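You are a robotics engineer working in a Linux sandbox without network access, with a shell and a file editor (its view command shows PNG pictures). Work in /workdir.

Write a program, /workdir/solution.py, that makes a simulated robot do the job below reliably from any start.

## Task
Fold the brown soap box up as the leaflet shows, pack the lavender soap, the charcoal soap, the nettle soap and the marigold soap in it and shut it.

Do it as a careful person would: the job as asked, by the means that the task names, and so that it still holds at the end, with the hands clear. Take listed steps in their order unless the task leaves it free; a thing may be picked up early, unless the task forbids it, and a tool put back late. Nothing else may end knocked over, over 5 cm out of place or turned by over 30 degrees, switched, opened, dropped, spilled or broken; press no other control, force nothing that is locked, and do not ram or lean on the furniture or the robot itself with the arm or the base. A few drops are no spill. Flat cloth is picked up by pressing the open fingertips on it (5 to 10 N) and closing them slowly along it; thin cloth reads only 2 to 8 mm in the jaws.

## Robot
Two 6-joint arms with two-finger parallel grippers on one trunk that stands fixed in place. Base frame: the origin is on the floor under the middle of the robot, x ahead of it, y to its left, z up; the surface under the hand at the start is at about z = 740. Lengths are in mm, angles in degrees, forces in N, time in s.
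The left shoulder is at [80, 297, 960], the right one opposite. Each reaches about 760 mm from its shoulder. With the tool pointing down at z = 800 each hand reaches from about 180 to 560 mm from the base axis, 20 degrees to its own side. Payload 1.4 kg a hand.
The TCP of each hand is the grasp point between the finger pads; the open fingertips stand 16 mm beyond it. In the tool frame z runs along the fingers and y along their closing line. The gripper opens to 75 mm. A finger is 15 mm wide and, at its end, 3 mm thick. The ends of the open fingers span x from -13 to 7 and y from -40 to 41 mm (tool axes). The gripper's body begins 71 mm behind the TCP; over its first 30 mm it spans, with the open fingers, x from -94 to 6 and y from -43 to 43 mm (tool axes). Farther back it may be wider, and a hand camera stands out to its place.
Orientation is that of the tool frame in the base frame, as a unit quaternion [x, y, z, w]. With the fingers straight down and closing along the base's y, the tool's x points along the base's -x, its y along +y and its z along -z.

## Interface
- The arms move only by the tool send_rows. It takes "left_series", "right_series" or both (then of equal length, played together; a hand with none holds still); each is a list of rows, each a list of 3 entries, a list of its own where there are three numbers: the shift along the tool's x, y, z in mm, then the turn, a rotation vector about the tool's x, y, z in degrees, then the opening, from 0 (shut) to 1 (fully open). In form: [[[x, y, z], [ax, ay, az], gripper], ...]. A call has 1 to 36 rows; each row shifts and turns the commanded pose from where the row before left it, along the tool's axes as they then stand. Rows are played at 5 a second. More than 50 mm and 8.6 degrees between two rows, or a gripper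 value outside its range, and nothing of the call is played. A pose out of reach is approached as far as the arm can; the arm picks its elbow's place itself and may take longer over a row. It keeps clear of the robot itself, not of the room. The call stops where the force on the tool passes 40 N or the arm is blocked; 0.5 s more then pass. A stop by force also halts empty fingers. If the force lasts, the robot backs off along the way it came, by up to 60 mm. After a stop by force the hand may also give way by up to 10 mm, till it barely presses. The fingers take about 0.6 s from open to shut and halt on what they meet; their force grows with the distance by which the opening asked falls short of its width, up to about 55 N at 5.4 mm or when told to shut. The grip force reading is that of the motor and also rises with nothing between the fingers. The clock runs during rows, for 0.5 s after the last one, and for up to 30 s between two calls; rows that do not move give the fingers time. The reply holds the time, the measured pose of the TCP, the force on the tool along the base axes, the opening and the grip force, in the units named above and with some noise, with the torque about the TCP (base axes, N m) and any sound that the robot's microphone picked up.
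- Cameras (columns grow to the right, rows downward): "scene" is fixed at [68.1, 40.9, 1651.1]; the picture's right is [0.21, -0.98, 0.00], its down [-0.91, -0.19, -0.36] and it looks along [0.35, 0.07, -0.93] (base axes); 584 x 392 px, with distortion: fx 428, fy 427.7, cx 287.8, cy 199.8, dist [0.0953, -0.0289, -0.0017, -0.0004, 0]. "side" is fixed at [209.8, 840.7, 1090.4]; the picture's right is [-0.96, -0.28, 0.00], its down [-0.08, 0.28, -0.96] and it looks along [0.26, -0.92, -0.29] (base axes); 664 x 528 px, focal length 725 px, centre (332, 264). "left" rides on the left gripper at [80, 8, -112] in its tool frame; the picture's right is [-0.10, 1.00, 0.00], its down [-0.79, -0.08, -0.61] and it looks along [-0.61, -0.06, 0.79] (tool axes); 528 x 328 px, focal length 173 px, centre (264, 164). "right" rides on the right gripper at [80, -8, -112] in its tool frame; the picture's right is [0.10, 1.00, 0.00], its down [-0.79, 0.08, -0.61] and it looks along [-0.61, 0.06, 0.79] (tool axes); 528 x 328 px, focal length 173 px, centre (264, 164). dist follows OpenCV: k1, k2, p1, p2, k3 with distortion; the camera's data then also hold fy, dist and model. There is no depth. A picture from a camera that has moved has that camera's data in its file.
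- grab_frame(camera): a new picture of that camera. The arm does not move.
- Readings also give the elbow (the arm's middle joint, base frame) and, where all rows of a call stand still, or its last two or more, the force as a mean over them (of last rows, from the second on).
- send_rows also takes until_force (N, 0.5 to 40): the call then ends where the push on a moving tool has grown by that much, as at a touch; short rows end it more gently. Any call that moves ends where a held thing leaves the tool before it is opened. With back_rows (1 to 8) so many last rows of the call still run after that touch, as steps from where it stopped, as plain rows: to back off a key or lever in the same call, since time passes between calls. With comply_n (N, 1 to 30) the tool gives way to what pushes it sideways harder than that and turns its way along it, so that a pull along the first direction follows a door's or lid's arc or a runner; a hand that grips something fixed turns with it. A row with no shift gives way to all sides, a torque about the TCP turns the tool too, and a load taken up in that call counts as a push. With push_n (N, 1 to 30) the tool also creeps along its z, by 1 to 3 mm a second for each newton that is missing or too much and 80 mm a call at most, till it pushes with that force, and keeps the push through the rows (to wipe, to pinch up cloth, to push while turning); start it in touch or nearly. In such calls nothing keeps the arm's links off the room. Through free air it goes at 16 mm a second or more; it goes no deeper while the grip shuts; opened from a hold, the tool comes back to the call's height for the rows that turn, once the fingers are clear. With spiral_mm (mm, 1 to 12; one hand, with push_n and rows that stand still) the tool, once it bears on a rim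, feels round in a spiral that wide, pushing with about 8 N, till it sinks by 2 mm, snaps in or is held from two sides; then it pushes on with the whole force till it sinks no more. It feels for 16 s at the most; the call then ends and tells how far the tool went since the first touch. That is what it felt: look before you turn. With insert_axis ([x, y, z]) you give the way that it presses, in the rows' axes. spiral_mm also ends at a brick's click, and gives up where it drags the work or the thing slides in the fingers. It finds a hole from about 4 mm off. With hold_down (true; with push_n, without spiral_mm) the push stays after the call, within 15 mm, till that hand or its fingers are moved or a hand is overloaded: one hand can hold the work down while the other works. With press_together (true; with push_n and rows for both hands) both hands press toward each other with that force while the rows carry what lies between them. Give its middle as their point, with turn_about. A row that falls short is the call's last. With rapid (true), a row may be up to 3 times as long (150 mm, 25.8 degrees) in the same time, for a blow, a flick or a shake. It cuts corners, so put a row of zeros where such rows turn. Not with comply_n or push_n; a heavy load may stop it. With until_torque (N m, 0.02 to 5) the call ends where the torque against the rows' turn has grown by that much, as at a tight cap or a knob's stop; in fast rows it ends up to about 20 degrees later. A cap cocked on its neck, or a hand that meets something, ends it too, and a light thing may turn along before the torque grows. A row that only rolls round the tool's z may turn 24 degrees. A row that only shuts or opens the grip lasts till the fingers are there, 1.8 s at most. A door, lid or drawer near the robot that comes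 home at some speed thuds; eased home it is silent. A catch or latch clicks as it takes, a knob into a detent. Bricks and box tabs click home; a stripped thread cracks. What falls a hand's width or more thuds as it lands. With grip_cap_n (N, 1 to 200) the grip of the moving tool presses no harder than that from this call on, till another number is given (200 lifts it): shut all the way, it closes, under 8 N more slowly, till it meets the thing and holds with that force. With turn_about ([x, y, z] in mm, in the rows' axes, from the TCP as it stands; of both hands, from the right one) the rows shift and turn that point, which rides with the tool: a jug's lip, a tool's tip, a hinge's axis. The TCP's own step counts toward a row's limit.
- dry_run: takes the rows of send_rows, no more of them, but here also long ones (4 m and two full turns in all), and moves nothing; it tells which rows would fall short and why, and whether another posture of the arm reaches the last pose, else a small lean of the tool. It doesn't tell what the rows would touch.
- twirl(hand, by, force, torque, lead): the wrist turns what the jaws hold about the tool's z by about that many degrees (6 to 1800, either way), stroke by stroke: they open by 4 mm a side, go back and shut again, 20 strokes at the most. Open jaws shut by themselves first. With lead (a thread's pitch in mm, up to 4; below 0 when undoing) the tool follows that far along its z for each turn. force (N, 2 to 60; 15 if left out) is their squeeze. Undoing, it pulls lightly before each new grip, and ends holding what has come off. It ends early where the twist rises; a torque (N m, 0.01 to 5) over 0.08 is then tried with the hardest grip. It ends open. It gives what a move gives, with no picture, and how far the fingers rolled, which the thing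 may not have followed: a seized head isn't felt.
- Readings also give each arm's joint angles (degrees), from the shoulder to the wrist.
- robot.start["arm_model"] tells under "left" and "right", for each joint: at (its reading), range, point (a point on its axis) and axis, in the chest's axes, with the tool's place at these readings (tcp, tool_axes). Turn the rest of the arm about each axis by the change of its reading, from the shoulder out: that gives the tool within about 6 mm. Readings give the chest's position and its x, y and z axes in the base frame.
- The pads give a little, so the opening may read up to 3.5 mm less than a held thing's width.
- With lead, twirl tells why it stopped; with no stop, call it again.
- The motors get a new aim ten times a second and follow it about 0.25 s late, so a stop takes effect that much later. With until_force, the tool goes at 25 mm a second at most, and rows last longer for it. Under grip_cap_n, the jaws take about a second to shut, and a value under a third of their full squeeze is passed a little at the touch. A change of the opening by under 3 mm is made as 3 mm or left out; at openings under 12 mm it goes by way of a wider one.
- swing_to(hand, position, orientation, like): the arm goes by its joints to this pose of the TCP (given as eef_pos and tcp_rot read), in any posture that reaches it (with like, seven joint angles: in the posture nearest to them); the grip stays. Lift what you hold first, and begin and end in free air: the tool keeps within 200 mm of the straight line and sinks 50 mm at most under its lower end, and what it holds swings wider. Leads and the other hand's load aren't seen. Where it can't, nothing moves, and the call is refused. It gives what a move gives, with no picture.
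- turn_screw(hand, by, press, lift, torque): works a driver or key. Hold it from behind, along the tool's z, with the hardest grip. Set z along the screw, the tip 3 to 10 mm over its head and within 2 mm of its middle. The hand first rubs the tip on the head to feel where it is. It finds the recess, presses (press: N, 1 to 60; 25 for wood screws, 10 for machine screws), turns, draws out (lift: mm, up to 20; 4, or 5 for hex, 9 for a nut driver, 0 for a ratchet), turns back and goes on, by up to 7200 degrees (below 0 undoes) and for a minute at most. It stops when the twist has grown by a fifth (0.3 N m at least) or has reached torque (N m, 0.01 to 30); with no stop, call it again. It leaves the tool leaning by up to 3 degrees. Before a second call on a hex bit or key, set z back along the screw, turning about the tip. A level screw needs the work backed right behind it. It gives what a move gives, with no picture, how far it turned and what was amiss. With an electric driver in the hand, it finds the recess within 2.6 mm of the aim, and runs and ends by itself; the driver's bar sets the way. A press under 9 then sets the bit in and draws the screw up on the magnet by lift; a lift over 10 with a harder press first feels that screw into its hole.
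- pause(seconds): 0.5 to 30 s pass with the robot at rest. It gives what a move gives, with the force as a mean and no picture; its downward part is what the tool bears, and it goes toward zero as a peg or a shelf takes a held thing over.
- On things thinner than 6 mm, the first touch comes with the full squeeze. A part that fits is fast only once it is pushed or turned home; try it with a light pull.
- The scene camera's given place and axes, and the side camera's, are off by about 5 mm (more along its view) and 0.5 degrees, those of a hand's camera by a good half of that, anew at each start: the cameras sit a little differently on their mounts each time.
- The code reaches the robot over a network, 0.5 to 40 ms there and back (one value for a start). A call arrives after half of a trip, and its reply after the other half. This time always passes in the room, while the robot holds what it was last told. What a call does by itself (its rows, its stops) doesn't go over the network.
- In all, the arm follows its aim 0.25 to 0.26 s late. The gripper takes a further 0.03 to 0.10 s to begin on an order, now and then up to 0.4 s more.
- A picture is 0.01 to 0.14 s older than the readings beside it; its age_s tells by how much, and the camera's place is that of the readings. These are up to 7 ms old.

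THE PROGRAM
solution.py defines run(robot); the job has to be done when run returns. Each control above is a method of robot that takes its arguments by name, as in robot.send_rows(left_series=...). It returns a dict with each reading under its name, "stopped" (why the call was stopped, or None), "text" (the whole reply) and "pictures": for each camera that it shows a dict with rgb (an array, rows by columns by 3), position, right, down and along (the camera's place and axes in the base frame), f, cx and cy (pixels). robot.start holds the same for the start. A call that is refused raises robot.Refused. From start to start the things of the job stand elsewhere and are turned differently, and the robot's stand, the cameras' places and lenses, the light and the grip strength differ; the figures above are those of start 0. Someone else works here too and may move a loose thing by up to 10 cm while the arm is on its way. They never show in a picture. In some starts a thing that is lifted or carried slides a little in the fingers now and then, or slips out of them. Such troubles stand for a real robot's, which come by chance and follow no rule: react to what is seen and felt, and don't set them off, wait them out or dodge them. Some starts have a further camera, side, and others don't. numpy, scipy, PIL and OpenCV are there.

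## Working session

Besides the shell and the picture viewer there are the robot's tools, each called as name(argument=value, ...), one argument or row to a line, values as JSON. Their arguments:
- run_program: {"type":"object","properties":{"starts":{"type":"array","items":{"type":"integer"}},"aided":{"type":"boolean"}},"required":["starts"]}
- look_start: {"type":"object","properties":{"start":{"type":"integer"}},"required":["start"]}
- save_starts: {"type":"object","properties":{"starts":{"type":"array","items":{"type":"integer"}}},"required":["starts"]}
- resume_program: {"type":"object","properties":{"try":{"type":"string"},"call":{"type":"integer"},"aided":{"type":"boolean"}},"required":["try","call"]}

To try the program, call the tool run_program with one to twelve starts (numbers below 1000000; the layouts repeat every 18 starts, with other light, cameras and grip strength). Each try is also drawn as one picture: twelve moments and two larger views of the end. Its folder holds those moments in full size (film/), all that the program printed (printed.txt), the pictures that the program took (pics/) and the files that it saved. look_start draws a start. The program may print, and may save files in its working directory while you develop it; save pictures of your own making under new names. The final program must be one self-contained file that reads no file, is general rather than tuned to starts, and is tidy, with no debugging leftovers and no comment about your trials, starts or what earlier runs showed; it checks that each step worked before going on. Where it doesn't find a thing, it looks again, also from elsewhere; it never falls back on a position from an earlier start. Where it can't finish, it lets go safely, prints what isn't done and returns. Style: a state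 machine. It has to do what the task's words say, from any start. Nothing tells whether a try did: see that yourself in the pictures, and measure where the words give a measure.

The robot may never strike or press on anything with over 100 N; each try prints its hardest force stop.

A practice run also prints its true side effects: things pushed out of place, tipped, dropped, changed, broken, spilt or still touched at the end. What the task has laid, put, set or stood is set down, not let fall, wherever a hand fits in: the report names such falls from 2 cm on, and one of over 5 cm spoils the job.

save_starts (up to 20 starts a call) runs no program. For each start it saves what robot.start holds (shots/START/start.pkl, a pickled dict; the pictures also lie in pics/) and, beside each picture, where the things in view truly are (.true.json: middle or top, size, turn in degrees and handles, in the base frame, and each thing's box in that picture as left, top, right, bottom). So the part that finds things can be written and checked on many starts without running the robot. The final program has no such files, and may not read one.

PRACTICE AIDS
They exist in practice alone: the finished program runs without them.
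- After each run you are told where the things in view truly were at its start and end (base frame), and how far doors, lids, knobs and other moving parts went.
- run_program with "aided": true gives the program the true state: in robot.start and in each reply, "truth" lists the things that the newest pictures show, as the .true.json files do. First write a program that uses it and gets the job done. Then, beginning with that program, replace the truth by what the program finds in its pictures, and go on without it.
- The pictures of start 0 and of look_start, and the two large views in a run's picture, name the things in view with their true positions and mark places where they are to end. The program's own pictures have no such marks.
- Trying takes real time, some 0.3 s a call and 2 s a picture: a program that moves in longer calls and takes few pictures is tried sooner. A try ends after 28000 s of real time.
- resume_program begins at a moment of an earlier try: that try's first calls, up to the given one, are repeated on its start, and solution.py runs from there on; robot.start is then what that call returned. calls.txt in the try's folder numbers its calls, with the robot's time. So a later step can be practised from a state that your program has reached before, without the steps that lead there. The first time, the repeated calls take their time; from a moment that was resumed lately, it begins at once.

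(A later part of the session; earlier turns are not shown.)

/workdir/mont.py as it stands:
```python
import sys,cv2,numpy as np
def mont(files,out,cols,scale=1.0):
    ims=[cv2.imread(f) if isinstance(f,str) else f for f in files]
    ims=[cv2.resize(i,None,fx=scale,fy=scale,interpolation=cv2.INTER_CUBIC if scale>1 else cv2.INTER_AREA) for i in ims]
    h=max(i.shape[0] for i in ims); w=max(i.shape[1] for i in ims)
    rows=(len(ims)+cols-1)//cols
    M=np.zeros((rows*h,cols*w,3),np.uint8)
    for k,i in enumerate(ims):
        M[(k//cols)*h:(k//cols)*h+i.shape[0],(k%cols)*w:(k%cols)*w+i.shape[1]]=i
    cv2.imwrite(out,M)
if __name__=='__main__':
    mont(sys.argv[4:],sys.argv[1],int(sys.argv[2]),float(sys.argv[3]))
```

```bash
cd /workdir; cat src/j_main.py src/y_dev.py
```

```text
# ---------------------------------------------------------------- the states
# Each state looks at what is known, does one thing about it and comes round again to check that,
# or names the next state.

def locate_soaps(rig):
    """Finds all four soaps: from above, and where that does not show them, with the hand cameras."""
    found = find_soaps(rig, [rig.overview()])
    for x, y in ((None, None), (400, 230), (470, 120), (330, 120)):
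        for arm in rig.arms:
            if len(found) < len(SOAP_NAMES):
                if x:
                    rig.swing({arm: [Aim((x, y * arm.side, TABLE + 190), orient(-25 * arm.side, 35), OPENING)]})
                    rig.rest()
                found = {**find_soaps(rig, [rig.look(arm), rig.overview()]), **found}
                rig.park(arm)
    if len(found) < len(SOAP_NAMES):
        raise Trouble("not all soaps are to be seen")
    rig.soaps = found


def on_station(rig, x):
    """Whether the box stands at x on its lane; if not, clears the way or takes it there."""
    if (abs(rig.box.pose - (x, rig.lane, 0)) < (16, 22, 6)).all():
        return True
    shift_box(rig, x)
    rig.inspect()
    return False


def surveying(rig):
    survey(rig)
    locate_soaps(rig)
    rig.lane = choose_lane(rig)
    return clearing


def clearing(rig):
    for soap in in_the_way(rig, rig.lane):
        put_aside(rig, soap)
        locate_soaps(rig)
        return clearing
    rig.inspect()
    return turning


def turning(rig):
    if abs(rig.box.heading) <= SKEW:
        return raising_sides
    turn_blank(rig)
    rig.inspect()
    return turning


def raising_sides(rig):
    for arm in rig.arms:
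        if rig.box.folds[arm.name + " side"] < 76:
            raise_side(rig, arm)
            rig.inspect()
            return raising_sides
    return folding_back_ears


def folding_back_ears(rig):
    for arm in rig.arms:
        if rig.box.folds[arm.name + " back ear"] < 78:
            if on_station(rig, stations(rig)[0]):
                fold_ear(rig, arm, 1)
                rig.inspect()
            return folding_back_ears
    return easing_back


def easing_back(rig):
    if lid_rise(rig.box) > 26:
        return folding_front_ears
    if lid_rise(rig.box) > 6:
        raise_back(rig)
    else:
        tip_tray(rig)
    rig.inspect()
    return easing_back


def folding_front_ears(rig):
    for arm in rig.arms:
        if rig.box.folds[arm.name + " front ear"] < 72:
            if on_station(rig, stations(rig)[1]):
                fold_ear(rig, arm, -1)
                rig.inspect()
            return folding_front_ears
    return folding_front


def folding_front(rig):
    if front_is_locked(rig.box):
        return seating_front
    if on_station(rig, stations(rig)[1]):
        if sum(front_folds(rig.box)) > 32:
            roll_front(rig)
        else:
            pry_front(rig)
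        rig.inspect()
    return folding_front


def seating_front(rig):
    seat_front(rig)
    rig.inspect()
    if not front_is_locked(rig.box):
        return folding_front
    tray = [name for name in PANELS if name.split()[-1] in ("front", "top", "inner", "side", "ear")]
    rig.box.folds.update(dict.fromkeys(tray, 89.5))
    rig.box.fixed.update(tray)
    return packing


def packing(rig):
    if not on_station(rig, stations(rig)[2]):
        return packing
    locate_soaps(rig)
    loose = [soap for soap in rig.soaps.values() if not is_packed(rig, soap)]
    if not loose:
        return folding_flap
    pack_soap(rig, min(loose, key=lambda soap: np.hypot(soap.x - rig.box.x, soap.y - rig.box.y)))
    rig.inspect()
    return packing


def folding_flap(rig):
    if rig.box.folds["flap"] > 42:
        return folding_wings
    if on_station(rig, stations(rig)[2]):
        fold_flap(rig)
        rig.inspect()
    return folding_flap


def folding_wings(rig):
    for arm in rig.arms:
        if rig.box.folds[arm.name + " wing"] < 45:
            if on_station(rig, stations(rig)[2]):
                fold_wing(rig, arm)
                rig.inspect()
            return folding_wings
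    return lowering_lid


def lowering_lid(rig):
    if lid_slope(rig.box) < 32:
        return tucking
    if on_station(rig, stations(rig)[2]):
        lower_lid(rig)
        rig.inspect()
    return lowering_lid


def tucking(rig):
    slope = lid_slope(rig.box)
    if slope > 32:
        return lowering_lid
    if slope < 3 and rig.box.folds["flap"] > 70:
        return None
    if slope < 12 and rig.box.folds["flap"] > 70:
        press_lid(rig)
    else:
        tuck_flap(rig)
    rig.inspect()
    return tucking


def recover(rig):
    """After a step has gone wrong: lets go, and looks at what has become of the box."""
    for _ in range(2):
        try:
            rig.let_go()
            if rig.lane is not None:
                rig.inspect()
            return
        except (Trouble, rig.robot.Refused) as trouble:
            print("while letting go:", trouble)


def run(robot):
    rig, state, visits = Rig(robot), surveying, {}
    while state:
        visits[state] = visits.get(state, 0) + 1
        if visits[state] > (14 if state in (clearing, packing) else 8):
            print("Not done: gave up while %s." % state.__name__.replace("_", " "))
            return
        try:
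            state = state(rig)
        except (Trouble, robot.Refused) as trouble:
            print("%s: %s" % (state.__name__.replace("_", " "), trouble))
            recover(rig)
    print("The box is folded, packed and shut.")

# ---- dev hooks
import pickle, builtins, copy, time
np.set_printoptions(suppress=True, linewidth=200, precision=1)
_f = open('out.txt', 'w'); _v = open('verb.txt', 'w')
def note(*a, only=False):
    for f in (_v,) if only else (_f, _v): builtins.print(*[round(float(x), 2) if isinstance(x, (float, np.floating)) else x for x in a], file=f, flush=True)
def print(*a): note('##', *a)
class Abort(BaseException): pass
DEV = dict(truth_box=False, truth_soap=False, stop=None, visits=4, troubles=4, verbose=False, resume=None)
class Spy:
    def __init__(s, robot):
        s.robot = robot; s.start = robot.start; s.Refused = robot.Refused; s.n = 0; s.T = {}; s.when = {}; s.seen = []; s.log = []; s.rig = None; s.tag = ''; s.truth(robot.start)
    def truth(s, r):
        if r.get('truth') is not None and r.get('pictures'):
            s.seen = []
            for t in r['truth']:
                k = t['name'].replace('brown soap box', '').strip() or 'box'; s.T[k] = t; s.seen.append(k); s.when[k] = s.n
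    def __getattr__(s, name):
        def call(**kw):
            try: r = getattr(s.robot, name)(**kw)
            finally: s.n += 1
            s.truth(r)
            if name == 'grab_frame':
                c = kw['camera']; p = dict(r['pictures'][c]); p['rgb'] = cv2.imencode('.png', p['rgb'])[1]; g = s.rig
                s.log.append(dict(n=s.n, cam=c, pic=p, T=dict(s.T), when=dict(s.when), seen=list(s.seen), tag=s.tag, box=dump(g.box), unsure=dict(g.unsure),
                                  arms=dump(g.arms), scene=g.scene, soaps=dump(g.soaps)))
            elif name != 'dry_run':
                extra = [l for l in r['text'].split('\n') if not l.startswith(('t:', 'left_', 'right_', 'chest', 'left joints allow', 'right joints allow', 'stops so far'))]
                if extra or r['stopped']: note('   !', s.n, [l.replace('the commanded pose is now the measured one', '').replace('approached as far as the arm can', '') for l in extra])
            return r
        return call
SAVED = {}; TOLD = {}
def keep(rig, tag):
    spy = rig.robot; d = {k: v for k, v in rig.__dict__.items() if k not in ('robot', 'reply')}
    SAVED[spy.n] = pickle.dumps(dict(n=spy.n, T=spy.T, when=spy.when, d=dump(d), state=tag))
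def dump(x):
    if isinstance(x, (Arm, Box, Aim, Soap)): return ('@', type(x).__name__, {k: dump(v) for k, v in x.__dict__.items()})
    if isinstance(x, dict): return {k: dump(v) for k, v in x.items()}
    if isinstance(x, list): return [dump(v) for v in x]
    return copy.deepcopy(x)
def undump(x):
    if isinstance(x, tuple) and len(x) == 3 and isinstance(x[0], str) and x[0] == '@':
        o = object.__new__(globals()[x[1]]); o.__dict__.update(undump(x[2]))
    if isinstance(x, tuple) and len(x) == 3 and isinstance(x[0], str) and x[0] == '@':
        if x[1] == 'Box' and not hasattr(o, 'fixed'):
            o.fixed = {'base'}
            if front_is_locked(o) and o.folds['flap'] > 30:
                tray = [name for name in PANELS if name.split()[-1] in ("front", "top", "inner", "side", "ear")]; o.folds.update(dict.fromkeys(tray, 89.5)); o.fixed.update(tray)
        return o
    if isinstance(x, dict): return {k: undump(v) for k, v in x.items()}
    if isinstance(x, list): return [undump(v) for v in x]
    return x
def begin(robot, resume=None):
    spy = Spy(robot)
    if not resume: spy.rig = Rig(spy); return spy.rig, surveying
    if isinstance(resume, list):
        def far(r):
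            d = undump(pickle.loads(pickle.load(open('/workdir/runs/%s/keep.pkl' % r[0], 'rb'))[r[1]])['d'])
            return sum(np.linalg.norm(a.motor_pose[0] - robot.start[a.name + '_eef_pos']) for a in d['arms'])
        resume = min(resume, key=far); note('resume', resume, far(resume))
    SAVED.update({n: v for n, v in pickle.load(open('/workdir/runs/%s/keep.pkl' % resume[0], 'rb')).items() if n <= resume[1]})
    k = pickle.loads(SAVED[resume[1]]); rig = object.__new__(Rig); rig.__dict__.update(undump(k['d']))
    rig.left, rig.right = rig.arms; rig.robot = spy; rig.reply = robot.start; spy.n = k['n']; spy.T = k['T']; spy.when = k['when']; spy.rig = rig
    return rig, globals()[{'raising_front': 'folding_front', 'kneading_front': 'folding_front', 'rolling_front': 'folding_front'}.get(k['state'], k['state'])]
def finish(rig):
    pickle.dump(rig.robot.log, open('log.pkl', 'wb')); pickle.dump(SAVED, open('keep.pkl', 'wb'))
ints = lambda v: ','.join('%d' % round(x) for x in v)
def say(rig, arm, tag='', only=False):
    a = arm.aim; R1 = arm.pose[1]; b = rig.box; Q = yaw(-b.heading)
    note(' ', arm.name[0], rig.robot.n, ints(b.local(a.place)), ints(Q @ a.force) if a.force.any() else '', 'tip', ints(b.local(arm.point(a.point))), 'rot', ints(Q @ unrot(R1 @ a.R.T)), 'F', ints(Q @ arm.force), 'w%.1f' % arm.width, tag, only=only)
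short = lambda k: ''.join(w[0] for w in k.split()).upper() if k != 'flap' else 'FL'
def angles(rig, *cams):
    seen = set(); T = rig.robot.T
    for c in cams: rig.picture(c); seen |= set(rig.robot.seen)
    if 'box' not in T: return ''
    b = T['box']
    now = {short(k): '%.0f' % T[k]['now'] for k in sorted(seen) if 'now' in T[k]}
    if 'box' in seen: now['box'] = '%d,%d,%d/%d/%d' % (*b['centre'], wrap(b['yaw'] + 90), b['tilt'])
    out = ' '.join('%s=%s' % (k, v) for k, v in now.items() if v != TOLD.get(k, '0') and (v != '-0' or k in TOLD)); TOLD.update(now)
    return '[' + out + ']'
TNAME = {'front': 'front wall', 'top': 'wall top', 'inner': 'inner wall', 'back': 'back wall', 'lid': 'lid', 'flap': 'lid flap', 'left wing': 'left lid wing', 'right wing': 'right lid wing'}
def tpose(T):
    b = T['box']; return vec(b['centre'][0], b['centre'][1], wrap(b['yaw'] + 90))
def tback(T):
    l = T['lid']; p = tpose(T)
    return float(bearing((vec(*l['centre'][:2]) - p[:2]) @ vec(cos(p[2]), sin(p[2])) - END_U, l['centre'][2] - 741.3) - bearing(39.3 + 68.8 * cos(l['now']), 68.8 * sin(l['now'])))
def warp(off, x, y, h):
    a, b = off; d = b[2] - a[2]; return (*(b[:2] + yaw(d)[:2, :2] @ (vec(x, y) - a[:2])), wrap(h + d))
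def tbox(T, off=None, when=None):
    box = Box(*(warp(off, *tpose(T)) if off else tpose(T)))
    for k in PANELS:
        t = T.get(TNAME.get(k, k))
        if t and 'now' in t: box.folds[k] = t['now']
    if when and 'lid' in T and when.get('back wall', -9) < when['lid'] - 6: box.folds['back'] = tback(T)
    return box
def tell(box, old=None):
    return '%.0f,%.0f,%.0f ' % tuple(box.pose) + ' '.join('%s=%.0f' % (short(k), v) for k, v in box.folds.items() if abs(v - (old.folds[k] if old else 0)) > 3.5)
def overlay(view, box, scale=2, colour=(0, 255, 0)):
    im = cv2.resize(np.ascontiguousarray(view.picture['rgb'][..., ::-1]), None, fx=scale, fy=scale, interpolation=cv2.INTER_CUBIC)
    return wire(im, view, box, scale, colour)
def wire(im, view, box, scale, colour):
    F = box.frames()
    for k, (_, o, _, _) in PANELS.items():
        R, t = F[k]; P = np.c_[o, np.full(len(o), CARD / 2)] @ R.T + t
        if (view.local(P)[:, 2] > 10).all():
            cv2.polylines(im, [np.int32(((view.project(P) + .5) * scale - .5) * 16)], True, colour, 1, cv2.LINE_AA, 4)
    return im
def tsoap(rig, name):
    t = rig.robot.T[name + ' soap']; x, y, h = warp(rig.off, *t['centre'][:2], t['yaw'])
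    return Soap(name, x, y, h, CARD if t['centre'][2] > 753.5 else 0.0)

def patch(rig):
    G = globals(); spy = rig.robot; real = {k: G.get(k) for k in ('survey', 'track', 'find_soaps', 'fit_soap')}; last = [None]
    def survey_(rig):
        real['survey'](rig); note('survey', tell(rig.box), 'edge', rig.edge, 'room', np.round(rig.room), 'stations', np.round(stations(rig)))
        if 'box' in spy.T: rig.off = tpose(spy.T), rig.box.pose; note('off', rig.off[1] - rig.off[0])
    def track_(box, views, unsure):
        try:
            if not DEV['truth_box']: return real['track'](box, views, unsure)
            t = tbox(spy.T, rig.off, spy.when); box.x, box.y, box.heading = t.pose; box.folds.update(t.folds)
        finally:
            if 'box' in spy.T:
                t = tbox(spy.T, rig.off, spy.when); fresh = [k for k in PANELS if spy.when.get(TNAME.get(k, k), -9) > spy.n - 4]
                for k in PANELS:
                    if k not in fresh: t.folds[k] = box.folds[k] if abs(box.folds[k] - t.folds[k]) > 14 else t.folds[k]
                e = box.pose - t.pose; d = {k: box.folds[k] - v for k, v in t.folds.items()}; d['top'] += d.pop('inner')
                err = (ints(e) + ' ' if (abs(e) > (3.5, 3.5, 1.8)).any() else '') + ' '.join('%s%+.0f' % (short(k), v) for k, v in d.items() if abs(v) > 12.5 and not (front_is_locked(t) and front_is_locked(box) and ('ear' in k or k == 'top')))
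                note('   T', tell(t, last[0]), 'tilt %d' % spy.T['box']['tilt'] if spy.T['box']['tilt'] else '', 'ERR ' + err if err else ''); last[0] = t
            else: note('   B', tell(box, last[0])); last[0] = copy.deepcopy(box)
    def find_soaps_(rig, views):
        if DEV['truth_soap']: return {n: tsoap(rig, n) for n in SOAP_NAMES if spy.when.get(n + ' soap', -9) > spy.n - len(views)}
        return real['find_soaps'](rig, views)
    def fit_soap_(rig, view, soap):
        if not DEV['truth_soap']: return real['fit_soap'](rig, view, soap)
        s = tsoap(rig, soap.name); s.heading = soap.heading + wrap(s.heading - soap.heading, 180); return s
    G.update(survey=survey_, track=track_, find_soaps=find_soaps_, fit_soap=fit_soap_)
    def traced(name):
        f = G[name]
        def g(rig, *a, **k):
            note(' >', name, spy.n, *[x.name if hasattr(x, 'name') else np.round(x) if isinstance(x, float) else '' if isinstance(x, tuple) else x for x in a]); spy.tag = name
            if name == 'carry_soap': p = a[1]; note('     ', p[0].name, '(%.0f,%.0f,%.0f)' % (a[0].x, a[0].y, a[0].heading), '->(%.0f,%.0f)' % (p[1].x, p[1].y), p[2:])
            try: f(rig, *a, **k); spy.tag = ''
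            except Trouble:
                for arm in rig.arms: say(rig, arm)
                if DEV.get('snap', True):
                    for c in ('left', 'right', 'side' if 'side' in spy.start['pictures'] else 'scene'): rig.picture(c)
                spy.tag = ''; raise
        G[name] = g
    for n in ('turn_blank shift_box raise_side fold_ear tip_tray raise_back pry_front roll_front seat_front carry_soap fold_flap fold_wing lower_lid tuck_flap press_lid').split(): traced(n)
    play = Rig.play
    def play_(self, plans, *a, **o):
        play(self, plans, *a, **o)
        v = DEV['verbose'] or {}
        for arm in plans:
            if not spy.tag or not self.box: continue
            c = v[spy.tag](arm, len(plans)) if spy.tag in v else ()
            say(self, arm, angles(self, *c) if c else '', only=True)
    Rig.play = play_

def run(robot):
    rig, state = begin(robot, DEV['resume']); patch(rig); visits = {}; troubles = 0; t0 = time.time()
    try:
        while state:
            name = state.__name__
            visits[name] = visits.get(name, 0) + 1; keep(rig, name)
            if name == DEV['stop']: break
            if visits[name] > DEV['visits'] + {'clearing': 4, 'packing': 6, 'turning': 2, 'raising_sides': 1, 'folding_back_ears': 2, 'folding_front_ears': 2, 'folding_front': 3, 'folding_wings': 2}.get(name, 0): note('GAVE UP', name); return
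            try: state = state(rig)
            except (Trouble, robot.Refused) as trouble:
                note('## TROUBLE', rig.robot.n, name, str(trouble)[:60]); troubles += 1
                if troubles > DEV['troubles']: return
                recover(rig)
        note('END', rig.robot.n, 't', rig.reply['t'], 'real', time.time() - t0, 'clicks', rig.clicks)
    except Abort: note('ABORT')
    finally: finish(rig)
```

```bash
cd /workdir; sed -n '/^def knead_front/,/^def roll_front/p' old/g_fold_073.py; cat lab.py sub.py outs.sh vb.sh; ls runs | tail -30
```

```text
def knead_front(rig):
    """Stands the inner wall up, pinches it down to the strip, and works both creases of the front wall by it."""
    arm = front_hands(rig, 26)
    s, (front, bend) = arm.side, front_folds(rig.box)
    upright = np.clip(front + (1 if bend < 25 else 0.3) * (86 - front - bend), 8, 82)

    def at_edge(share, off=0, force=0):
        """The near pad on the cut edge, so far on the way to upright."""
        wall, inner = front + share * (upright - front), min(86, front + bend + share * (86 - front - bend))
        place = (-END_U - WALL * cos(wall) - 46 * cos(inner) - off, 25 * s,
                 max(5, WALL * sin(wall) + 44 * sin(inner) - 17))
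        return rig.on_box(place, -90 * s, 8, 0, OPENING, (0, -s * OPENING / 2, TIP),
                          (force * sin(inner), 0, force * cos(inner)))

    def aim(angle, gap, lean=0, lift=0, press=0, up=4, off=0):
        place = -END_U - WALL * cos(angle) - up * sin(lean) - off, 25 * s, CARD / 2 + WALL * sin(angle) + up
        force = lift * vec(sin(angle + 20), 0, cos(angle + 20)) - press * vec(sin(angle), 0, 1)
        return rig.on_box(place, -90 * s, 8, -lean * s, gap, force=force)

    rig.swing({arm: [at_edge(0, 12).shifted(60 * UP, OPENING)]})
    rig.move(arm, at_edge(0, 12), step=15)
    rig.settle(arm)
    rig.move(arm, at_edge(0, 0, 1), *[at_edge(share, 0, 3) for share in (0.3, 0.6, 1)], aim(upright, 14), step=12)
    rig.pinch(arm)
    if upright < 65:
        rig.trace({arm: [aim(angle, 0, 15, lift) for angle, lift in ((35, 6), (50, 9), (65, 9), (80, 7))
                         if angle > upright]}, 4)
    rig.move(arm, aim(65, 0, 3, 0, 3), aim(45, 0, 8, 0, 6), aim(25, 0, 13, 0, 8), aim(8, 0, 18, 0, 9), step=12)
    rig.move(arm, aim(22, 0), aim(22, 50, off=6), aim(22, 50, off=6), aim(22, 50, up=70, off=6), step=15)
    rig.box.folds.update({"front": 20, "top": 38, "inner": 4})
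    rig.lift(arm, rig.other(arm))


def roll_front(rig):
import pickle,glob,sys
from mont import mont
exec(''.join(open(f).read() for f in sorted(glob.glob('/workdir/src/[a-y]_*.py'))).replace("open('out.txt', 'w')","__import__('sys').stdout"))
print=builtins.print
def state(run,n):
    K=pickle.loads(pickle.load(open('/workdir/runs/%s/keep.pkl'%run,'rb'))[n]);return undump(K['d'])
def log(run):
    L=pickle.load(open('/workdir/runs/%s/log.pkl'%run,'rb'))
    for e in L:
        if e['pic']['rgb'].ndim<3: e['pic']['rgb']=cv2.imdecode(e['pic']['rgb'],1)
    return L
def show(run,ns,cols=3,scale=1.0,crop=None):
    L=[e for e in log(run) if e['n'] in ns]; print([(e['n'],e['cam']) for e in L]); ims=[]
    for e in L:
        im=np.ascontiguousarray(e['pic']['rgb'][...,::-1])
        if e['cam']=='side' and e['box']:
            v=View(e['pic']); c=v.project(undump(e['box']).at([0,0,50])); x0=int(np.clip(c[0]-200,0,264)); y0=int(np.clip(c[1]-150,0,280)); im=cv2.resize(im[y0:y0+248,x0:x0+400],(528,328),interpolation=cv2.INTER_CUBIC)
        ims.append(im)
    mont(ims,'/workdir/v/a.png',cols,scale)
def sub(f,a,b,c=1):
    f=f if '/' in f else [__import__('glob').glob('/workdir/src/%s*.py'%f)][0][0]
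    s=open(f).read(); assert a in s,(f,a); open(f,'w').write(s.replace(a,b,c))
def subdef(f,name,new,until=None):
    f=__import__('glob').glob('/workdir/src/%s*.py'%f)[0]
    s=open(f).read(); i=s.index('def %s('%name); ind=s[s.rfind('\n',0,i)+1:i]; i-=len(ind)
    import re
    m=re.search(r'\n\n+(?=%s\S)'%(' {0,%d}'%len(ind)),s[i:]); j=i+m.start() if m else len(s)-1
    open(f,'w').write(s[:i]+new.strip('\n')+s[j:])
#!/bin/bash
# outs.sh NNN [starts]: print out.txt of a batch
for D in $(ls -d runs/$1_start${2:-*}/ | sort -V); do echo "#### $D"; cat $D/out.txt 2>/dev/null| sed "s/\.0\b//g; s/  */ /g; s/(the readings are from after the stop)//" | cut -c1-${W:-220} | awk '{ if ($1=="T"||$1=="B"||$1=="left"||$1=="right") printf " %s",$0; else printf "\n%s",$0 } END {print ""}' | sed "s/  */ /g"; tail -4 $D/printed.txt | cut -c1-300; done
#!/bin/bash
# vb.sh RUN from to : verbose log between two calls
awk -v a=$2 -v b=$3 '{ n=0; if ($1=="l"||$1=="r"||$1=="!") n=$2; else if ($1==">") n=$3; if (n) cur=n; if (cur>=a && cur<=b) print }' runs/$1/verb.txt | sed "s/\.0\b//g; s/  */ /g; s/ rot [-0-9]*,[-0-9]*,[-0-9]*/${R:+&}/; s/ \[\]//" | cut -c1-${W:-200}
070_start9
071_start12
071_start4
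071_start9
072_start12
072_start3
072_start9
073_start0
073_start10
073_start14
073_start17
073_start3
073_start9
074_start0
075_start0
076_start3
077_start17
078_start17
079_start17
080_start17
081_start19
081_start20
081_start23
081_start24
081_start25
081_start26
081_start29
081_start31
081_start33
081_start34
```

```bash
cd /workdir; cat src/d_soap.py; for s in 19 ; do cat runs/081_start$s/out.txt | cut -c1-170; done
```

```text
# ---------------------------------------------------------------- the soaps

SOAP, BAND = vec(68, 46, 24), 27.0
SOAP_NAMES = ("lavender", "charcoal", "nettle", "marigold")


class Soap:
    """A bar of soap lying flat; floor is the height of its underside over the table."""

    def __init__(self, name, x, y, heading, floor=0.0):
        self.name, self.x, self.y, self.heading, self.floor = name, x, y, heading, floor

    def at(self, points):
        return np.asarray(points, float) @ yaw(self.heading).T + [self.x, self.y, TABLE + self.floor]

    def outline(self, margin=0.0):
        return self.at(np.array([(1, 1, 0), (1, -1, 0), (-1, -1, 0), (-1, 1, 0)]) * (SOAP / 2 + margin))


def soap_colour(view, name):
    """From 0 to 1, how much each pixel looks like that soap, or like the paper band round it."""
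    warm, green, grey = view.warm, view.green, view.grey
    tests = {"lavender": (-(green + 0.03) / 0.13, (0.12 - warm) / 0.15),
             "charcoal": ((0.72 - grey) / 0.25, (0.14 - warm) / 0.12, (0.12 - abs(green)) / 0.05),
             "nettle": ((green - 0.04) / 0.12, (0.45 - warm) / 0.15, (warm + 0.2) / 0.1),
             "marigold": ((warm - 0.35) / 0.35, (grey - 0.25) / 0.2, (green + 0.03) / 0.06),
             "band": ((grey - 0.5) / 0.3, (0.3 - abs(warm)) / 0.15, (0.12 - abs(green)) / 0.06)}
    return np.clip(np.min(tests[name], 0), 0, 1).astype(np.float32)


def spot_soap(view, name, xs, ys):
    """The likeliest rough place for a soap: two coloured ends, a band between them, and other things around."""
    cell = xs[1] - xs[0]
    colour, band = (cv2.GaussianBlur(view.plan(soap_colour(view, key), xs, ys, TABLE + SOAP[2]), (0, 0), 3 / cell)
                    for key in (name, "band"))
    cells = np.argwhere((cv2.GaussianBlur(colour, (0, 0), 20 / cell) > 0.12) & (band > 0.3))
    ends = [(u, v) for u in (24, -24) for v in (14, -14)]
    middle = [(u, v) for u in (6, -6) for v in (14, 0, -14)]
    around = [(u * a, v * b) for u, v in ((50, 14), (25, 38), (46, 35)) for a in (1, -1) for b in (1, -1)]
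    best = 0.0, None
    for heading in np.arange(-90, 90, 7.5) if len(cells) else ():
        def read(image, probes):
            return sample(image, (cells[:, None] + probes @ yaw(heading)[:2, :2].T / cell)[..., ::-1])

        score = (np.prod(read(colour, ends) + 0.02, 1) ** 0.35 * read(band, middle).mean(1)
                 * (1 - read(colour, around).mean(1)) ** 2)
        if score.max() > best[0]:
            i, j = cells[score.argmax()]
            best = score.max(), Soap(name, xs[i], ys[j], heading)
    return best


def refine_soap(view, soap):
    """Moves a roughly placed soap onto the edges of its ends and of its band; tells how sharply they fit."""
    colour, light = soap_colour(view, soap.name), np.clip(view.grey, 0.4, 1.1) / 0.7
    half, top = SOAP / 2, SOAP[2]
    reach = max(1.5, 1.3 * view.local(soap.at((0, 0, top)))[2] / view.picture["f"])
    eye = (view.position - soap.at((0, 0, 0))) @ yaw(soap.heading)
    across, inside, outside, paper = np.linspace(-19, 19, 12), [], [], []
    for sign in (1, -1):
        end, flank = (0 if sign * eye[axis] > half[axis] else top for axis in (0, 1))
        for points, outward, on_band in (
                ([(sign * BAND / 2, v, top) for v in across], (-sign, 0, 0), False),
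                ([(sign * half[0], v, end) for v in across[::2]], (sign, 0, 0), False),
                ([(u, sign * half[1], flank) for u in np.r_[-31:-16:3, 19:32:3]], (0, sign, 0), False),
                ([(u, sign * half[1], top) for u in np.linspace(-11, 11, 8)], (0, sign, 0), True)):
            inside += list(points - reach * vec(*outward))
            outside += list(points + reach * vec(*outward))
            paper += [on_band] * len(points)

    def contrast(pose):
        soap.x, soap.y, soap.heading = pose
        near, far = view.project(soap.at([inside, outside]))
        return np.where(paper, sample(light, near) - sample(light, far), sample(colour, near) - sample(colour, far)).mean()

    pose = vec(soap.x, soap.y, soap.heading)
    moves = np.array([(a, b, 2 * c) for a in (0, -1, 1) for b in (0, -1, 1) for c in (0, -1, 1)])
    for step in (2.5, 2.5, 1.5, 1, 0.5, 0.5, 0.25):
        pose = max(pose + step * moves, key=contrast)
    return contrast(pose)


def see_soap(view, name, xs, ys, box):
    """A soap as the view shows it within that part of the table, and how surely; or None."""
    score, soap = spot_soap(view, name, xs, ys)
    if score < 0.2:
        return 0.0, None
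    u, v, _ = box.local((soap.x, soap.y, 0))
    soap.floor = CARD * (abs(u) < END_U and abs(v) < SIDE_V)
    return score * refine_soap(view, soap), soap


def find_soaps(rig, views):
    """The soaps that the views show, by name."""
    xs, ys, found = np.arange(rig.edge, 790, 3.0), np.arange(-520, 520, 3.0), {}
    for name in SOAP_NAMES:
        score, soap = max((see_soap(view, name, xs, ys, rig.box) for view in views), key=lambda seen: seen[0])
        if score > 0.2:
            found[name] = soap
    return found


def fit_soap(rig, view, soap):
    """The soap as a close view shows it near where it was, or None."""
    near = np.arange(-90, 90, 2.0)
    score, seen = see_soap(view, soap.name, soap.x + near, soap.y + near, rig.box)
    if score > 0.18:
        seen.heading = soap.heading + wrap(seen.heading - soap.heading, 180)
        return seen
survey 370,83,-9  edge 215.0 room [175. 657.] stations [360 395 350]
off [2.  1.7 0.7]
 > carry_soap 43 lavender 
      left (449,282,67) ->(445,285) (0, 0, 0)
 > carry_soap 62 nettle 
      right (463,-134,-81) ->(450,-210) (0, 0, 0)
   T 370,83,-9   
 > raise_side 90 left
   T 370,83,-9 LS=82 LFE=-14 LBE=-14  
 > raise_side 129 right
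   T 370,83,-8 RS=86 RFE=-35 RBE=-35  
 > shift_box 168 360
   T 362,1,-0   
 > fold_ear 182 left 1
   T 361,3,-0 LBE=94  
 > fold_ear 205 right 1
   T 361,2,-0 RBE=95  
 > tip_tray 226
   T 362,-0,-0 B=8  
 > raise_back 246
   T 362,-0,1 B=34 RW=8  
 > shift_box 258 395
   T 394,2,1   ERR FL-14
 > fold_ear 273 left -1
   T 394,4,-0 FL=-18 LFE=83  
 > fold_ear 288 right -1
   T 393,-2,1 FL=-22 RFE=83  
 > pry_front 304
   T 393,-3,1   
 > pry_front 320
   T 394,-4,1 I=-16 FL=-16  ERR T+22
 > pry_front 336
   T 395,-5,3 F=21 T=37 I=2 FL=-20  
 > roll_front 352
   ! 372 ['heard: click, click']
   T 396,-6,4 F=89 T=78 I=101 FL=-16 LS=90 LFE=90 RS=90 RFE=90  
 > seat_front 380
   T 396,-6,4 T=88 I=90  
 > shift_box 394 350
   T 349,-2,-0   
 > carry_soap 409 marigold 
      right (359,-223,64) ->(384,-47) (0, 0, 0)
   T 349,-2,-0 FL=0 RBE=90  ERR FL-14
 > carry_soap 435 nettle 
      right (455,-210,0) ->(323,-46) (0, 0, 0)
   T 349,-2,-0   ERR FL-13
 > carry_soap 461 lavender 
      left (450,286,0) ->(384,39) (0, 180, 0)
   T 349,-2,-0   ERR FL-13
 > carry_soap 472 lavender 
      left (421,362,-2) ->(384,40) (0, 180, 0)
   T 349,-2,-0 FL=-16  
 > carry_soap 498 charcoal 
      left (553,321,26) ->(324,40) (0, 180, 12)
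   T 349,-2,-0 FL=-1  ERR FL-13
 > fold_flap 521
   T 350,0,2 FL=62  
 > fold_wing 549 left
   T 347,2,4 L=14 FL=46 LW=61  
 > fold_wing 574 right
   T 347,2,4 RW=62  
 > lower_lid 600
   T 345,2,3 B=41 L=22  
 > lower_lid 620
   T 343,2,4 B=89 L=67 FL=49 LW=87 RW=87  
 > tuck_flap 640
   T 337,3,3 L=84  
 > tuck_flap 667
   ! 670 ["left hand out of reach, : row 11 (row 11: the arm would meet the robot's body; short by 10.0 mm and 2.0 degrees)"]
  l 670 -100,20,76  tip -95,27,82 rot 0,1,2 F -1,4,-1 w0.0 
  r 670 33,-28,57  tip 36,-29,56 rot 0,0,0 F 2,1,1 w0.0 
## TROUBLE 673 tucking a pose is out of reach
   T 337,3,3   
 > tuck_flap 685
   ! 688 ["left hand out of reach, : row 11 (row 11: the arm would meet the robot's body; short by 9.0 mm and 2.0 degrees)"]
  l 688 -101,20,77  tip -94,26,80 rot 0,1,2 F 2,-2,2 w0.0 
  r 688 33,-28,57  tip 35,-27,58 rot 0,0,0 F 0,0,1 w0.0 
## TROUBLE 691 tucking a pose is out of reach
   T 337,3,3   
 > tuck_flap 703
   ! 706 ["left hand out of reach, : row 11 (row 11: the arm would meet the robot's body; short by 7.0 mm and 2.0 degrees)"]
  l 706 -101,20,77  tip -95,25,82 rot 0,1,2 F -1,1,1 w0.0 
  r 706 33,-28,57  tip 37,-28,58 rot 0,0,0 F 1,0,0 w0.0 
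## TROUBLE 709 tucking a pose is out of reach
   T 337,3,3   
GAVE UP tucking
```

```bash
cd /workdir; for r in 073_start* ; do :; done; for D in runs/073_start* runs/081_start*; do echo "## $D"; grep -A1 -E "pry_front|knead_front|roll_front|seat_front" $D/out.txt | grep -vE '^--' | tr '\n' ' ' | sed 's/  */ /g' | cut -c1-700; echo; done
```

```text
## runs/073_start0
 > pry_front 285 T 392,61,2 F=23 T=33 RBE=85 > knead_front 301 T 391,61,1 T=47 > roll_front 321 l 341 -77,40,28 1,0,-25 tip -96,42,34 rot 0,3,-1 F -7,1,34 w32 > roll_front 372 T 393,61,-1 F=25 LS=76 RBE=77 ERR 4,0,-1 RBE+13 > knead_front 398 T 392,61,-1 F=15 I=12 > roll_front 419 ! 430 ['stopped in row 2 (left hand): the held thing left the tool; '] > knead_front 446 T 403,59,-6 F=13 LS=84 

## runs/073_start10
 > pry_front 300 T 395,-4,0 F=21 T=32 LBE=88 > knead_front 316 T 394,-4,0 T=47 > roll_front 337 l 357 15,37,3 -3,0,-14 tip 13,38,2 rot 1,1,0 F 1,1,16 w0 

## runs/073_start14
 > pry_front 321 T 391,-6,-1 > pry_front 337 T 390,-6,-1 > pry_front 353 T 390,-6,-0 F=20 T=37 I=4 > knead_front 369 T 388,-6,-0 T=47 > roll_front 388 ! 409 ['heard: click, click'] > seat_front 417 T 388,-6,1 T=89 I=90 ERR T+13 

## runs/073_start17
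 > pry_front 319 T 436,-22,0 F=22 T=38 > knead_front 335 T 435,-22,0 F=26 T=45 LBE=87 > roll_front 355 ! 376 ['heard: click, click'] > seat_front 384 T 437,-24,1 T=90 I=89 ERR T+30 LW-14 RW-14 

## runs/073_start3
 > pry_front 348 ! 352 ['stopped in row 9 (left hand): the force on the tool passed its limit at 40 N (the readings are from after the stop); '] > pry_front 368 T 389,5,0 F=16 T=36 > knead_front 384 T 387,5,0 T=50 RBE=83 > roll_front 404 T 387,7,-1 T=84 RBE=78 > knead_front 430 T 389,8,-4 > knead_front 450 T 389,9,-5 > knead_front 470 T 389,10,-6 

## runs/073_start9
 > pry_front 276 T 389,6,-1 F=22 T=36 > knead_front 292 T 387,6,-1 F=14 T=52 > roll_front 311 ! 323 ['stopped in row 3 (left hand): the held thing left the tool; '] > knead_front 338 T 396,5,-6 F=12 ERR FL-14 > roll_front 377 l 392 -71,40,23 0,0,-2 tip -62,38,14 rot -1,-2,-1 F 1,-2,0 w0 

## runs/081_start19
 > pry_front 304 T 393,-3,1 > pry_front 320 T 394,-4,1 I=-16 FL=-16 ERR T+22 > pry_front 336 T 395,-5,3 F=21 T=37 I=2 FL=-20 > roll_front 352 ! 372 ['heard: click, click'] > seat_front 380 T 396,-6,4 T=88 I=90 

## runs/081_start20

## runs/081_start23
 > pry_front 312 T 437,-6,0 T=42 > roll_front 328 T 436,-7,0 T=79 > roll_front 353 T 440,-8,2 F=-8 tilt 2 ERR FL-14 > roll_front 378 T 439,-9,2 T=90 LBE=84 RS=71 tilt 1 ERR FL-14 > roll_front 403 T 437,-10,2 tilt 1 ERR FL-14 > roll_front 428 ! 446 ['stopped in row 1 (right hand): the held thing left the tool; '] > roll_front 454 ! 465 ['stopped in row 3 (right hand): the held thing left the tool; '] 

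## runs/081_start24
 > pry_front 311 T 390,4,0 F=6 T=41 RBE=83 ERR RBE+15 > roll_front 327 ! 330 ["left hand out of reach, : row 12 (row 12: the arm would meet the robot's body; short by 4.0 mm and 1.0 degrees)"] > roll_front 360 T 391,1,0 T=86 RBE=83 ERR RBE+17 > roll_front 386 ! 397 ['stopped in row 3 (left hand): the held thing left the tool; '] > roll_front 412 T 388,1,-2 ERR 4,1,0 FL-14 RBE+19 > roll_front 437 ! 448 ['stopped in row 3 (left hand): the held thing left the tool; '] 

## runs/081_start25
 > pry_front 451 T 388,-1,-1 F=18 T=34 > roll_front 467 ! 490 ['heard: click, click'] > seat_front 498 T 388,-2,-0 T=88 I=91 

## runs/081_start26
 > pry_front 320 T 390,-16,4 F=16 T=31 > roll_front 336 l 350 15,37,3 -3,0,-14 tip 15,41,2 rot 1,0,0 F 2,0,14 w0.0 > roll_front 382 ! 385 ["right hand out of reach, : row 12 (row 12: the arm would meet the robot's body; short by 9.0 mm and 2.0 degrees)"] > roll_front 416 ! 419 ["right hand out of reach, : row 12 (row 12: the arm would meet the robot's body; short by 7.0 mm and 2.0 degrees)"] 

## runs/081_start29
 > pry_front 310 T 392,-43,1 T=30 > roll_front 326 ! 330 ['stopped in row 5 (right hand): the force on the tool passed its limit at 40 N (the readings are from after the stop); '] > pry_front 347 T 389,-44,1 F=33 T=25 > roll_front 363 l 382 15,37,3 -3,0,-14 tip 9,38,0 rot 0,1,0 F 3,0,13 w0.0 > roll_front 399 l 418 15,37,3 -3,0,-14 tip 9,38,0 rot 1,1,0 F 4,-1,13 w0.0 > roll_front 450 l 469 15,37,3 -3,0,-14 tip 10,40,0 rot 1,1,0 F 3,0,13 w0.0 

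## runs/081_start31
 > pry_front 320 T 435,17,0 F=13 T=31 > roll_front 336 T 436,18,-1 F=90 T=72 I=106 LS=90 LFE=90 RFE=90 > seat_front 366 ! 372 ['heard: click, click'] 

## runs/081_start33
 > pry_front 293 T 387,-4,-3 F=24 T=27 LBE=91 > roll_front 309 l 328 15,37,3 -3,0,-14 tip 9,39,3 rot 1,1,0 F 3,-1,14 w0.0 > roll_front 363 l 382 15,37,3 -3,0,-14 tip 10,38,2 rot 0,1,0 F 2,0,14 w0.0 > roll_front 413 ! 430 ['heard: click, click'] > roll_front 438 l 452 15,37,3 -3,0,-14 tip 0,39,3 rot 0,3,-1 F 1,0,15 w0.0 

## runs/081_start34
```

```bash
cd /workdir; ./vb.sh 081_start19 336 380
```

```text
 > pry_front 336
 l 337 15,37,75 tip 14,40,75 F -2,1,2 w0 
 l 338 15,37,3 -5,0,-26 tip 9,44,-2 F 8,0,25 w0 
 r 339 -166,-25,90 tip -168,-30,92 F -2,-5,1 w74.8 
 r 340 -163,-25,0 0,0,-3 tip -165,-27,3 F -4,-3,8 w74.8 
 r 341 -158,-25,0 11,0,-4 tip -159,-29,3 F -10,2,3 w75 
 r 342 -127,-25,55 9,0,-7 tip -117,-31,52 F -8,-3,3 w75 
 r 343 -168,-25,4 tip -165,-27,7 F 1,1,3 w74.8 
 r 344 -89,-25,60 3,0,1 tip -87,-25,62 F -6,-2,-1 w75 
 r 345 -149,-25,51 tip -149,-28,47 F 1,-1,0 w74.8 
 r 346 -149,-60,130 tip -148,-60,127 F 0,1,0 w74.8 
 l 346 15,72,130 tip 12,72,126 F -2,-2,-2 w0 
 T 395,-5,3 F=21 T=37 I=2 FL=-20 
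 > roll_front 352
 l 353 15,37,75 tip 15,35,75 F 0,2,0 w0 
 l 354 15,37,3 -3,0,-14 tip 12,39,2 F 3,-1,15 w0 
 r 355 -148,-40,83 tip -147,-42,84 F -1,-4,2 w0 
 r 356 -122,-40,42 1,0,0 tip -123,-41,40 F -1,0,0 w0 
 r 357 -100,-40,58 2,0,0 tip -102,-42,56 F -2,1,-2 w0 
 r 358 -76,-40,62 2,0,-1 tip -77,-42,62 F -3,0,1 w45.9 
 r 359 -58,-40,58 2,0,-2 tip -61,-42,59 F -3,-1,2 w46 
 r 360 -49,-40,52 2,0,-4 tip -54,-42,51 F -9,-5,6 w45.8 
 r 361 -45,-40,45 2,0,-6 tip -53,-43,47 F -10,-4,9 w45.8 
 r 362 -84,-40,33 1,0,-9 tip -93,-42,36 F -5,0,12 w39.6 
 r 363 -84,-40,32 1,0,-12 tip -94,-42,35 F -5,1,15 w39.6 
 r 364 -84,-40,31 1,0,-15 tip -94,-42,34 F -10,-2,20 w39.5 
 r 365 -82,-40,29 1,0,-18 tip -88,-46,12 F 1,2,6 w36.8 
 r 366 -81,-40,26 0,0,-5 tip -84,-49,20 F -5,-2,2 w26.3 
 r 367 -74,-40,24 0,0,-2 tip -77,-50,18 F -3,0,1 w14.8 
 r 368 -71,-40,23 0,0,-2 tip -73,-49,18 F -1,1,1 w9 
 r 370 -71,-40,20 0,0,-12 tip -74,-48,17 F 2,2,11 w9.5 
 r 371 -71,-40,20 0,0,-20 tip -75,-49,15 F 0,0,19 w9.6 
 ! 372 ['heard: click, click']
 r 372 -71,-40,20 0,0,-28 tip -76,-49,7 F 0,1,21 w9.9 
 r 373 -84,-40,80 tip -84,-43,75 F 1,0,-4 w29.6 
 r 374 -85,-75,130 tip -82,-75,128 F 1,2,0 w29.6 
 l 374 16,72,130 tip 13,74,126 F 0,-1,-2 w0 
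 T 396,-6,4 F=89 T=78 I=101 FL=-16 LS=90 LFE=90 RS=90 RFE=90 
 > seat_front 380
```

```bash
cd /workdir; ./vb.sh 081_start19 304 335 | grep -v "^ l"; for s in 23 24 25 26 29 31 33; do echo == $s; n=$(grep -m1 pry_front runs/081_start$s/out.txt | awk '{print $3}'); ./vb.sh 081_start$s $((n+4)) $((n+8)); done
```

```text
 > pry_front 304
 r 307 -166,-25,90 tip -166,-26,91 F -3,-8,0 w74.8 
 r 308 -162,-25,0 0,0,-3 tip -165,-26,5 F -4,-5,7 w74.8 
 r 309 -158,-25,0 11,0,-4 tip -159,-27,5 F -13,-5,7 w75 
 r 310 -127,-25,55 9,0,-7 tip -71,-14,50 F -3,-3,0 w74.8 
 r 311 -168,-25,4 tip -167,-25,8 F 0,0,0 w74.8 
 r 312 -89,-25,60 3,0,1 tip -68,-22,63 F -2,-3,0 w74.8 
 r 313 -149,-25,51 tip -148,-28,50 F 5,6,-2 w74.8 
 r 314 -149,-60,130 tip -148,-61,126 F 1,1,1 w74.8 
 T 393,-3,1 
 > pry_front 320
 r 323 -166,-25,90 tip -165,-27,90 F -4,-5,-1 w74.8 
 r 324 -162,-25,0 0,0,-3 tip -165,-27,3 F -1,-1,6 w74.8 
 r 325 -158,-25,0 11,0,-4 tip -159,-28,3 F -8,3,2 w75 
 r 326 -127,-25,55 9,0,-7 tip -83,-18,50 F -2,-2,0 w74.8 
 r 327 -168,-25,4 tip -167,-25,5 F 0,1,2 w74.8 
 r 328 -89,-25,60 3,0,1 tip -71,-19,63 F -4,-5,-1 w74.8 
 r 329 -149,-25,51 tip -148,-28,48 F 6,5,-1 w74.8 
 r 330 -149,-60,130 tip -146,-59,126 F 1,1,0 w74.8 
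 T 394,-4,1 I=-16 FL=-16 ERR T+22
== 23
 r 316 -162,-25,0 0,0,-3 tip -165,-24,3 F 1,1,7 w74.9 
 r 317 -157,-25,0 11,0,-4 tip -157,-25,3 F -14,-3,6 w74.9 
 r 318 -127,-25,55 9,0,-7 tip -115,-25,51 F -9,-4,3 w74.9 
 r 319 -168,-25,4 tip -167,-24,7 F 0,-1,2 w74.9 
 r 320 -89,-25,60 3,0,1 tip -73,-18,66 F -5,-4,0 w74.9 
== 24
 l 315 -162,25,0 0,0,-3 tip -164,27,1 F -2,4,5 w75 
 l 316 -158,25,0 11,0,-4 tip -159,27,1 F -16,6,3 w75 
 l 317 -127,25,55 9,0,-7 tip -119,30,51 F -9,6,3 w75 
 l 318 -167,25,4 tip -166,26,5 F 2,0,3 w75 
 l 319 -89,25,60 3,0,1 tip -78,25,64 F -4,4,0 w75 
== 25
 r 455 -162,-25,0 0,0,-3 tip -167,-23,4 F -1,-2,6 w74.9 
 r 456 -158,-25,0 11,0,-4 tip -156,-24,4 F -12,-2,4 w74.9 
 r 457 -127,-25,55 9,0,-7 tip -124,-25,53 F -8,-4,3 w74.9 
 r 458 -168,-25,4 tip -167,-23,8 F 0,-1,2 w74.9 
 r 459 -89,-25,60 3,0,1 tip -89,-22,63 F -4,-2,0 w74.9 
== 26
 r 324 -163,-25,0 0,0,-3 tip -161,-23,4 F -4,-2,9 w75 
 r 325 -158,-25,0 11,0,-4 tip -156,-24,5 F -16,-5,6 w75 
 r 326 -127,-25,55 9,0,-7 tip -85,-17,52 F -4,-6,2 w75 
 r 327 -168,-25,4 tip -163,-22,6 F 1,-1,1 w75 
 r 328 -89,-25,60 3,0,1 tip -91,-23,64 F -7,-4,1 w75 
== 29
 r 314 -162,-25,0 0,0,-3 tip -164,-24,3 F -3,-2,6 w75.1 
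 r 315 -158,-25,0 11,0,-4 tip -155,-24,3 F -13,-2,5 w75.1 
 r 316 -127,-25,55 9,0,-7 tip -82,-14,54 F -3,-2,1 w75.1 
 r 317 -168,-25,4 tip -166,-26,7 F 0,-2,0 w75.1 
 r 318 -89,-25,60 3,0,1 tip -80,-23,66 F -4,-2,1 w75.1 
== 31
 l 324 -162,25,0 0,0,-3 tip -164,24,3 F -3,2,8 w75 
 l 325 -158,25,0 11,0,-4 tip -155,26,3 F -13,2,6 w75 
 l 326 -127,25,55 9,0,-7 tip -93,22,48 F -5,5,2 w75 
 l 327 -168,25,4 tip -166,22,4 F 1,-1,1 w75 
 l 328 -89,25,60 3,0,1 tip -94,25,62 F -11,7,1 w75 
== 33
 r 297 -163,-25,0 0,0,-3 tip -166,-24,5 F -1,0,8 w74.9 
 r 298 -158,-25,0 11,0,-4 tip -155,-27,6 F -13,-6,8 w75 
 r 299 -127,-25,55 9,0,-7 tip -132,-27,52 F -10,-4,4 w75 
 r 300 -168,-25,4 tip -168,-23,7 F 0,-1,3 w75 
 r 301 -89,-25,60 3,0,1 tip -88,-23,62 F -7,-6,-1 w75 
```

```bash
cd /workdir; for D in runs/081_start*; do echo "## $D $(head -1 $D/out.txt | cut -c1-30)"; awk '/^ > /{p=($2=="raise_side")} p' $D/out.txt | sed 's/(the readings are from after the stop)//; s/the force on the tool passed its limit at//' | tr '\n' ' ' | sed 's/  */ /g; s/> raise_side/\n >/g' | cut -c1-260; echo; done
```

```text
## runs/081_start19 survey 370,83,-9  edge 215.0 r
 
 > 90 left T 370,83,-9 LS=82 LFE=-14 LBE=-14 
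 > 129 right T 370,83,-8 RS=86 RFE=-35 RBE=-35 

## runs/081_start20 survey 316,-105,19  edge 155.0
 
 > 107 left ! 116 ['stopped in row 9 (left hand): 40 N ; '] l 116 -8,122,1 0,-3,-1 tip -9,141,1 rot 1,0,1 F 0,0,1 w30.0 r 116 -8,-10,3 0,0,-25 tip -4,-6,9 rot 2,0,0 F -1,0,0 w0.0 ## TROUBLE 119 raising_sides stopped in row 9 (left hand): the force on the tool 
 > 133 left T 321,-19,4 
 > 155 left T 321,-19,4 LS=86 LFE=-37 LBE=-37 
 > 193 right T 321,-19,4 RS=85 RFE=-36 RBE=-36 

## runs/081_start23 survey 434,-65,11  edge 260.0 
 
 > 48 left T 434,-65,11 LS=4 
 > 73 left T 433,-65,11 LS=86 LFE=-35 LBE=-35 
 > 109 right T 434,-66,11 
 > 138 right T 434,-67,11 RS=82 RFE=-10 RBE=-10 

## runs/081_start24 survey 381,-79,6  edge 215.0 r
 
 > 98 left T 381,-79,6 LS=87 LFE=-38 LBE=-38 
 > 135 right T 380,-79,6 RS=81 RFE=-9 RBE=-9 

## runs/081_start25 survey 480,57,-84  edge 135.0 
 
 > 251 left T 334,9,-4 LS=86 LFE=-38 LBE=-38 
 > 288 right T 334,9,-4 RS=86 RFE=-36 RBE=-36 

## runs/081_start26 survey 431,-35,-0  edge 215.0 
 
 > 69 left T 431,-35,-0 LS=87 LFE=-37 LBE=-37 
 > 108 right T 431,-35,-0 
 > 137 right T 431,-34,-0 RS=85 RFE=-26 RBE=-26 

## runs/081_start29 survey 377,-75,13  edge 160.0 
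 
 > 97 left T 381,-61,5 LS=85 LFE=-31 LBE=-31 
 > 134 right T 381,-59,6 RS=82 RFE=-13 RBE=-13 

## runs/081_start31 survey 420,39,-10  edge 260.0 
 
 > 54 left T 420,40,-10 
 > 82 left ! 91 ['stopped in row 10 (left hand): 40 N ; '] l 91 -8,122,1 0,-3,-1 tip -6,136,4 rot 0,0,0 F -1,-1,0 w29.9 r 91 -8,-10,3 0,0,-25 tip -8,-6,10 rot 2,1,0 F 3,2,-1 w0.0 ## TROUBLE 94 raising_sides stopped in row 10 (left hand): the force on the tool 
 > 108 left T 420,41,-10 LS=81 LFE=-10 LBE=-10 
 > 143 right T 420,42,-10 RS=88 RFE=-39 RBE=-39 

## runs/081_start33 survey 414,-52,-2  edge 210.0 
 
 > 54 left T 413,-52,-2 LS=88 LFE=-38 LBE=-38 
 > 91 right T 413,-52,-2 RS=5 
 > 115 right T 413,-52,-2 RS=86 RFE=-34 RBE=-34 

## runs/081_start34 survey 310,-45,11  edge 155.0 
 
 > 81 left ! 87 ['stopped in row 5 (left hand): the arm was blocked (hand on something outside); '] l 87 -8,125,21 0,-15,1 tip -6,136,22 rot 3,-1,-1 F 0,2,1 w46.0 r 87 -8,-10,3 0,6,-25 tip -10,-6,9 rot 1,1,0 F -1,0,0 w0.0 ## TROUBLE 90 raising_sides stopped in
 > 104 left ! 113 ["left hand out of reach, : row 4 (row 4: the arm would meet the robot's body; short by 3.0 mm and 4.0 degrees)"] l 113 -8,122,1 0,-3,-1 tip -7,141,19 rot 4,0,0 F 1,-1,0 w30.0 r 113 -8,-10,3 0,0,-25 tip -11,-14,0 rot -1,1,0 F 0,0,24 w0.0 ## T
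 > 131 left ! 135 ["left hand out of reach, : row 5 (row 5: the arm would meet the robot's body; short by 8.0 mm and 0.0 degrees)"] l 135 -8,112,15 0,-3,3 tip -7,141,36 rot -4,0,0 F 0,1,0 w30.4 r 135 -8,-30,3 0,0,-20 tip -7,-33,1 rot -1,0,0 F 1,0,19 w0.0 ## TR
 > 152 left ! 156 ["left hand out of reach, : row 5 (row 5: the arm would meet the robot's body; short by 9.0 mm and 0.0 degrees)"] l 156 -8,112,15 0,-3,3 tip -8,142,35 rot -4,0,0 F -3,3,4 w30.4 r 156 -8,-30,3 0,0,-20 tip -8,-34,1 rot -1,0,0 F 2,0,18 w0.0 ## T
```

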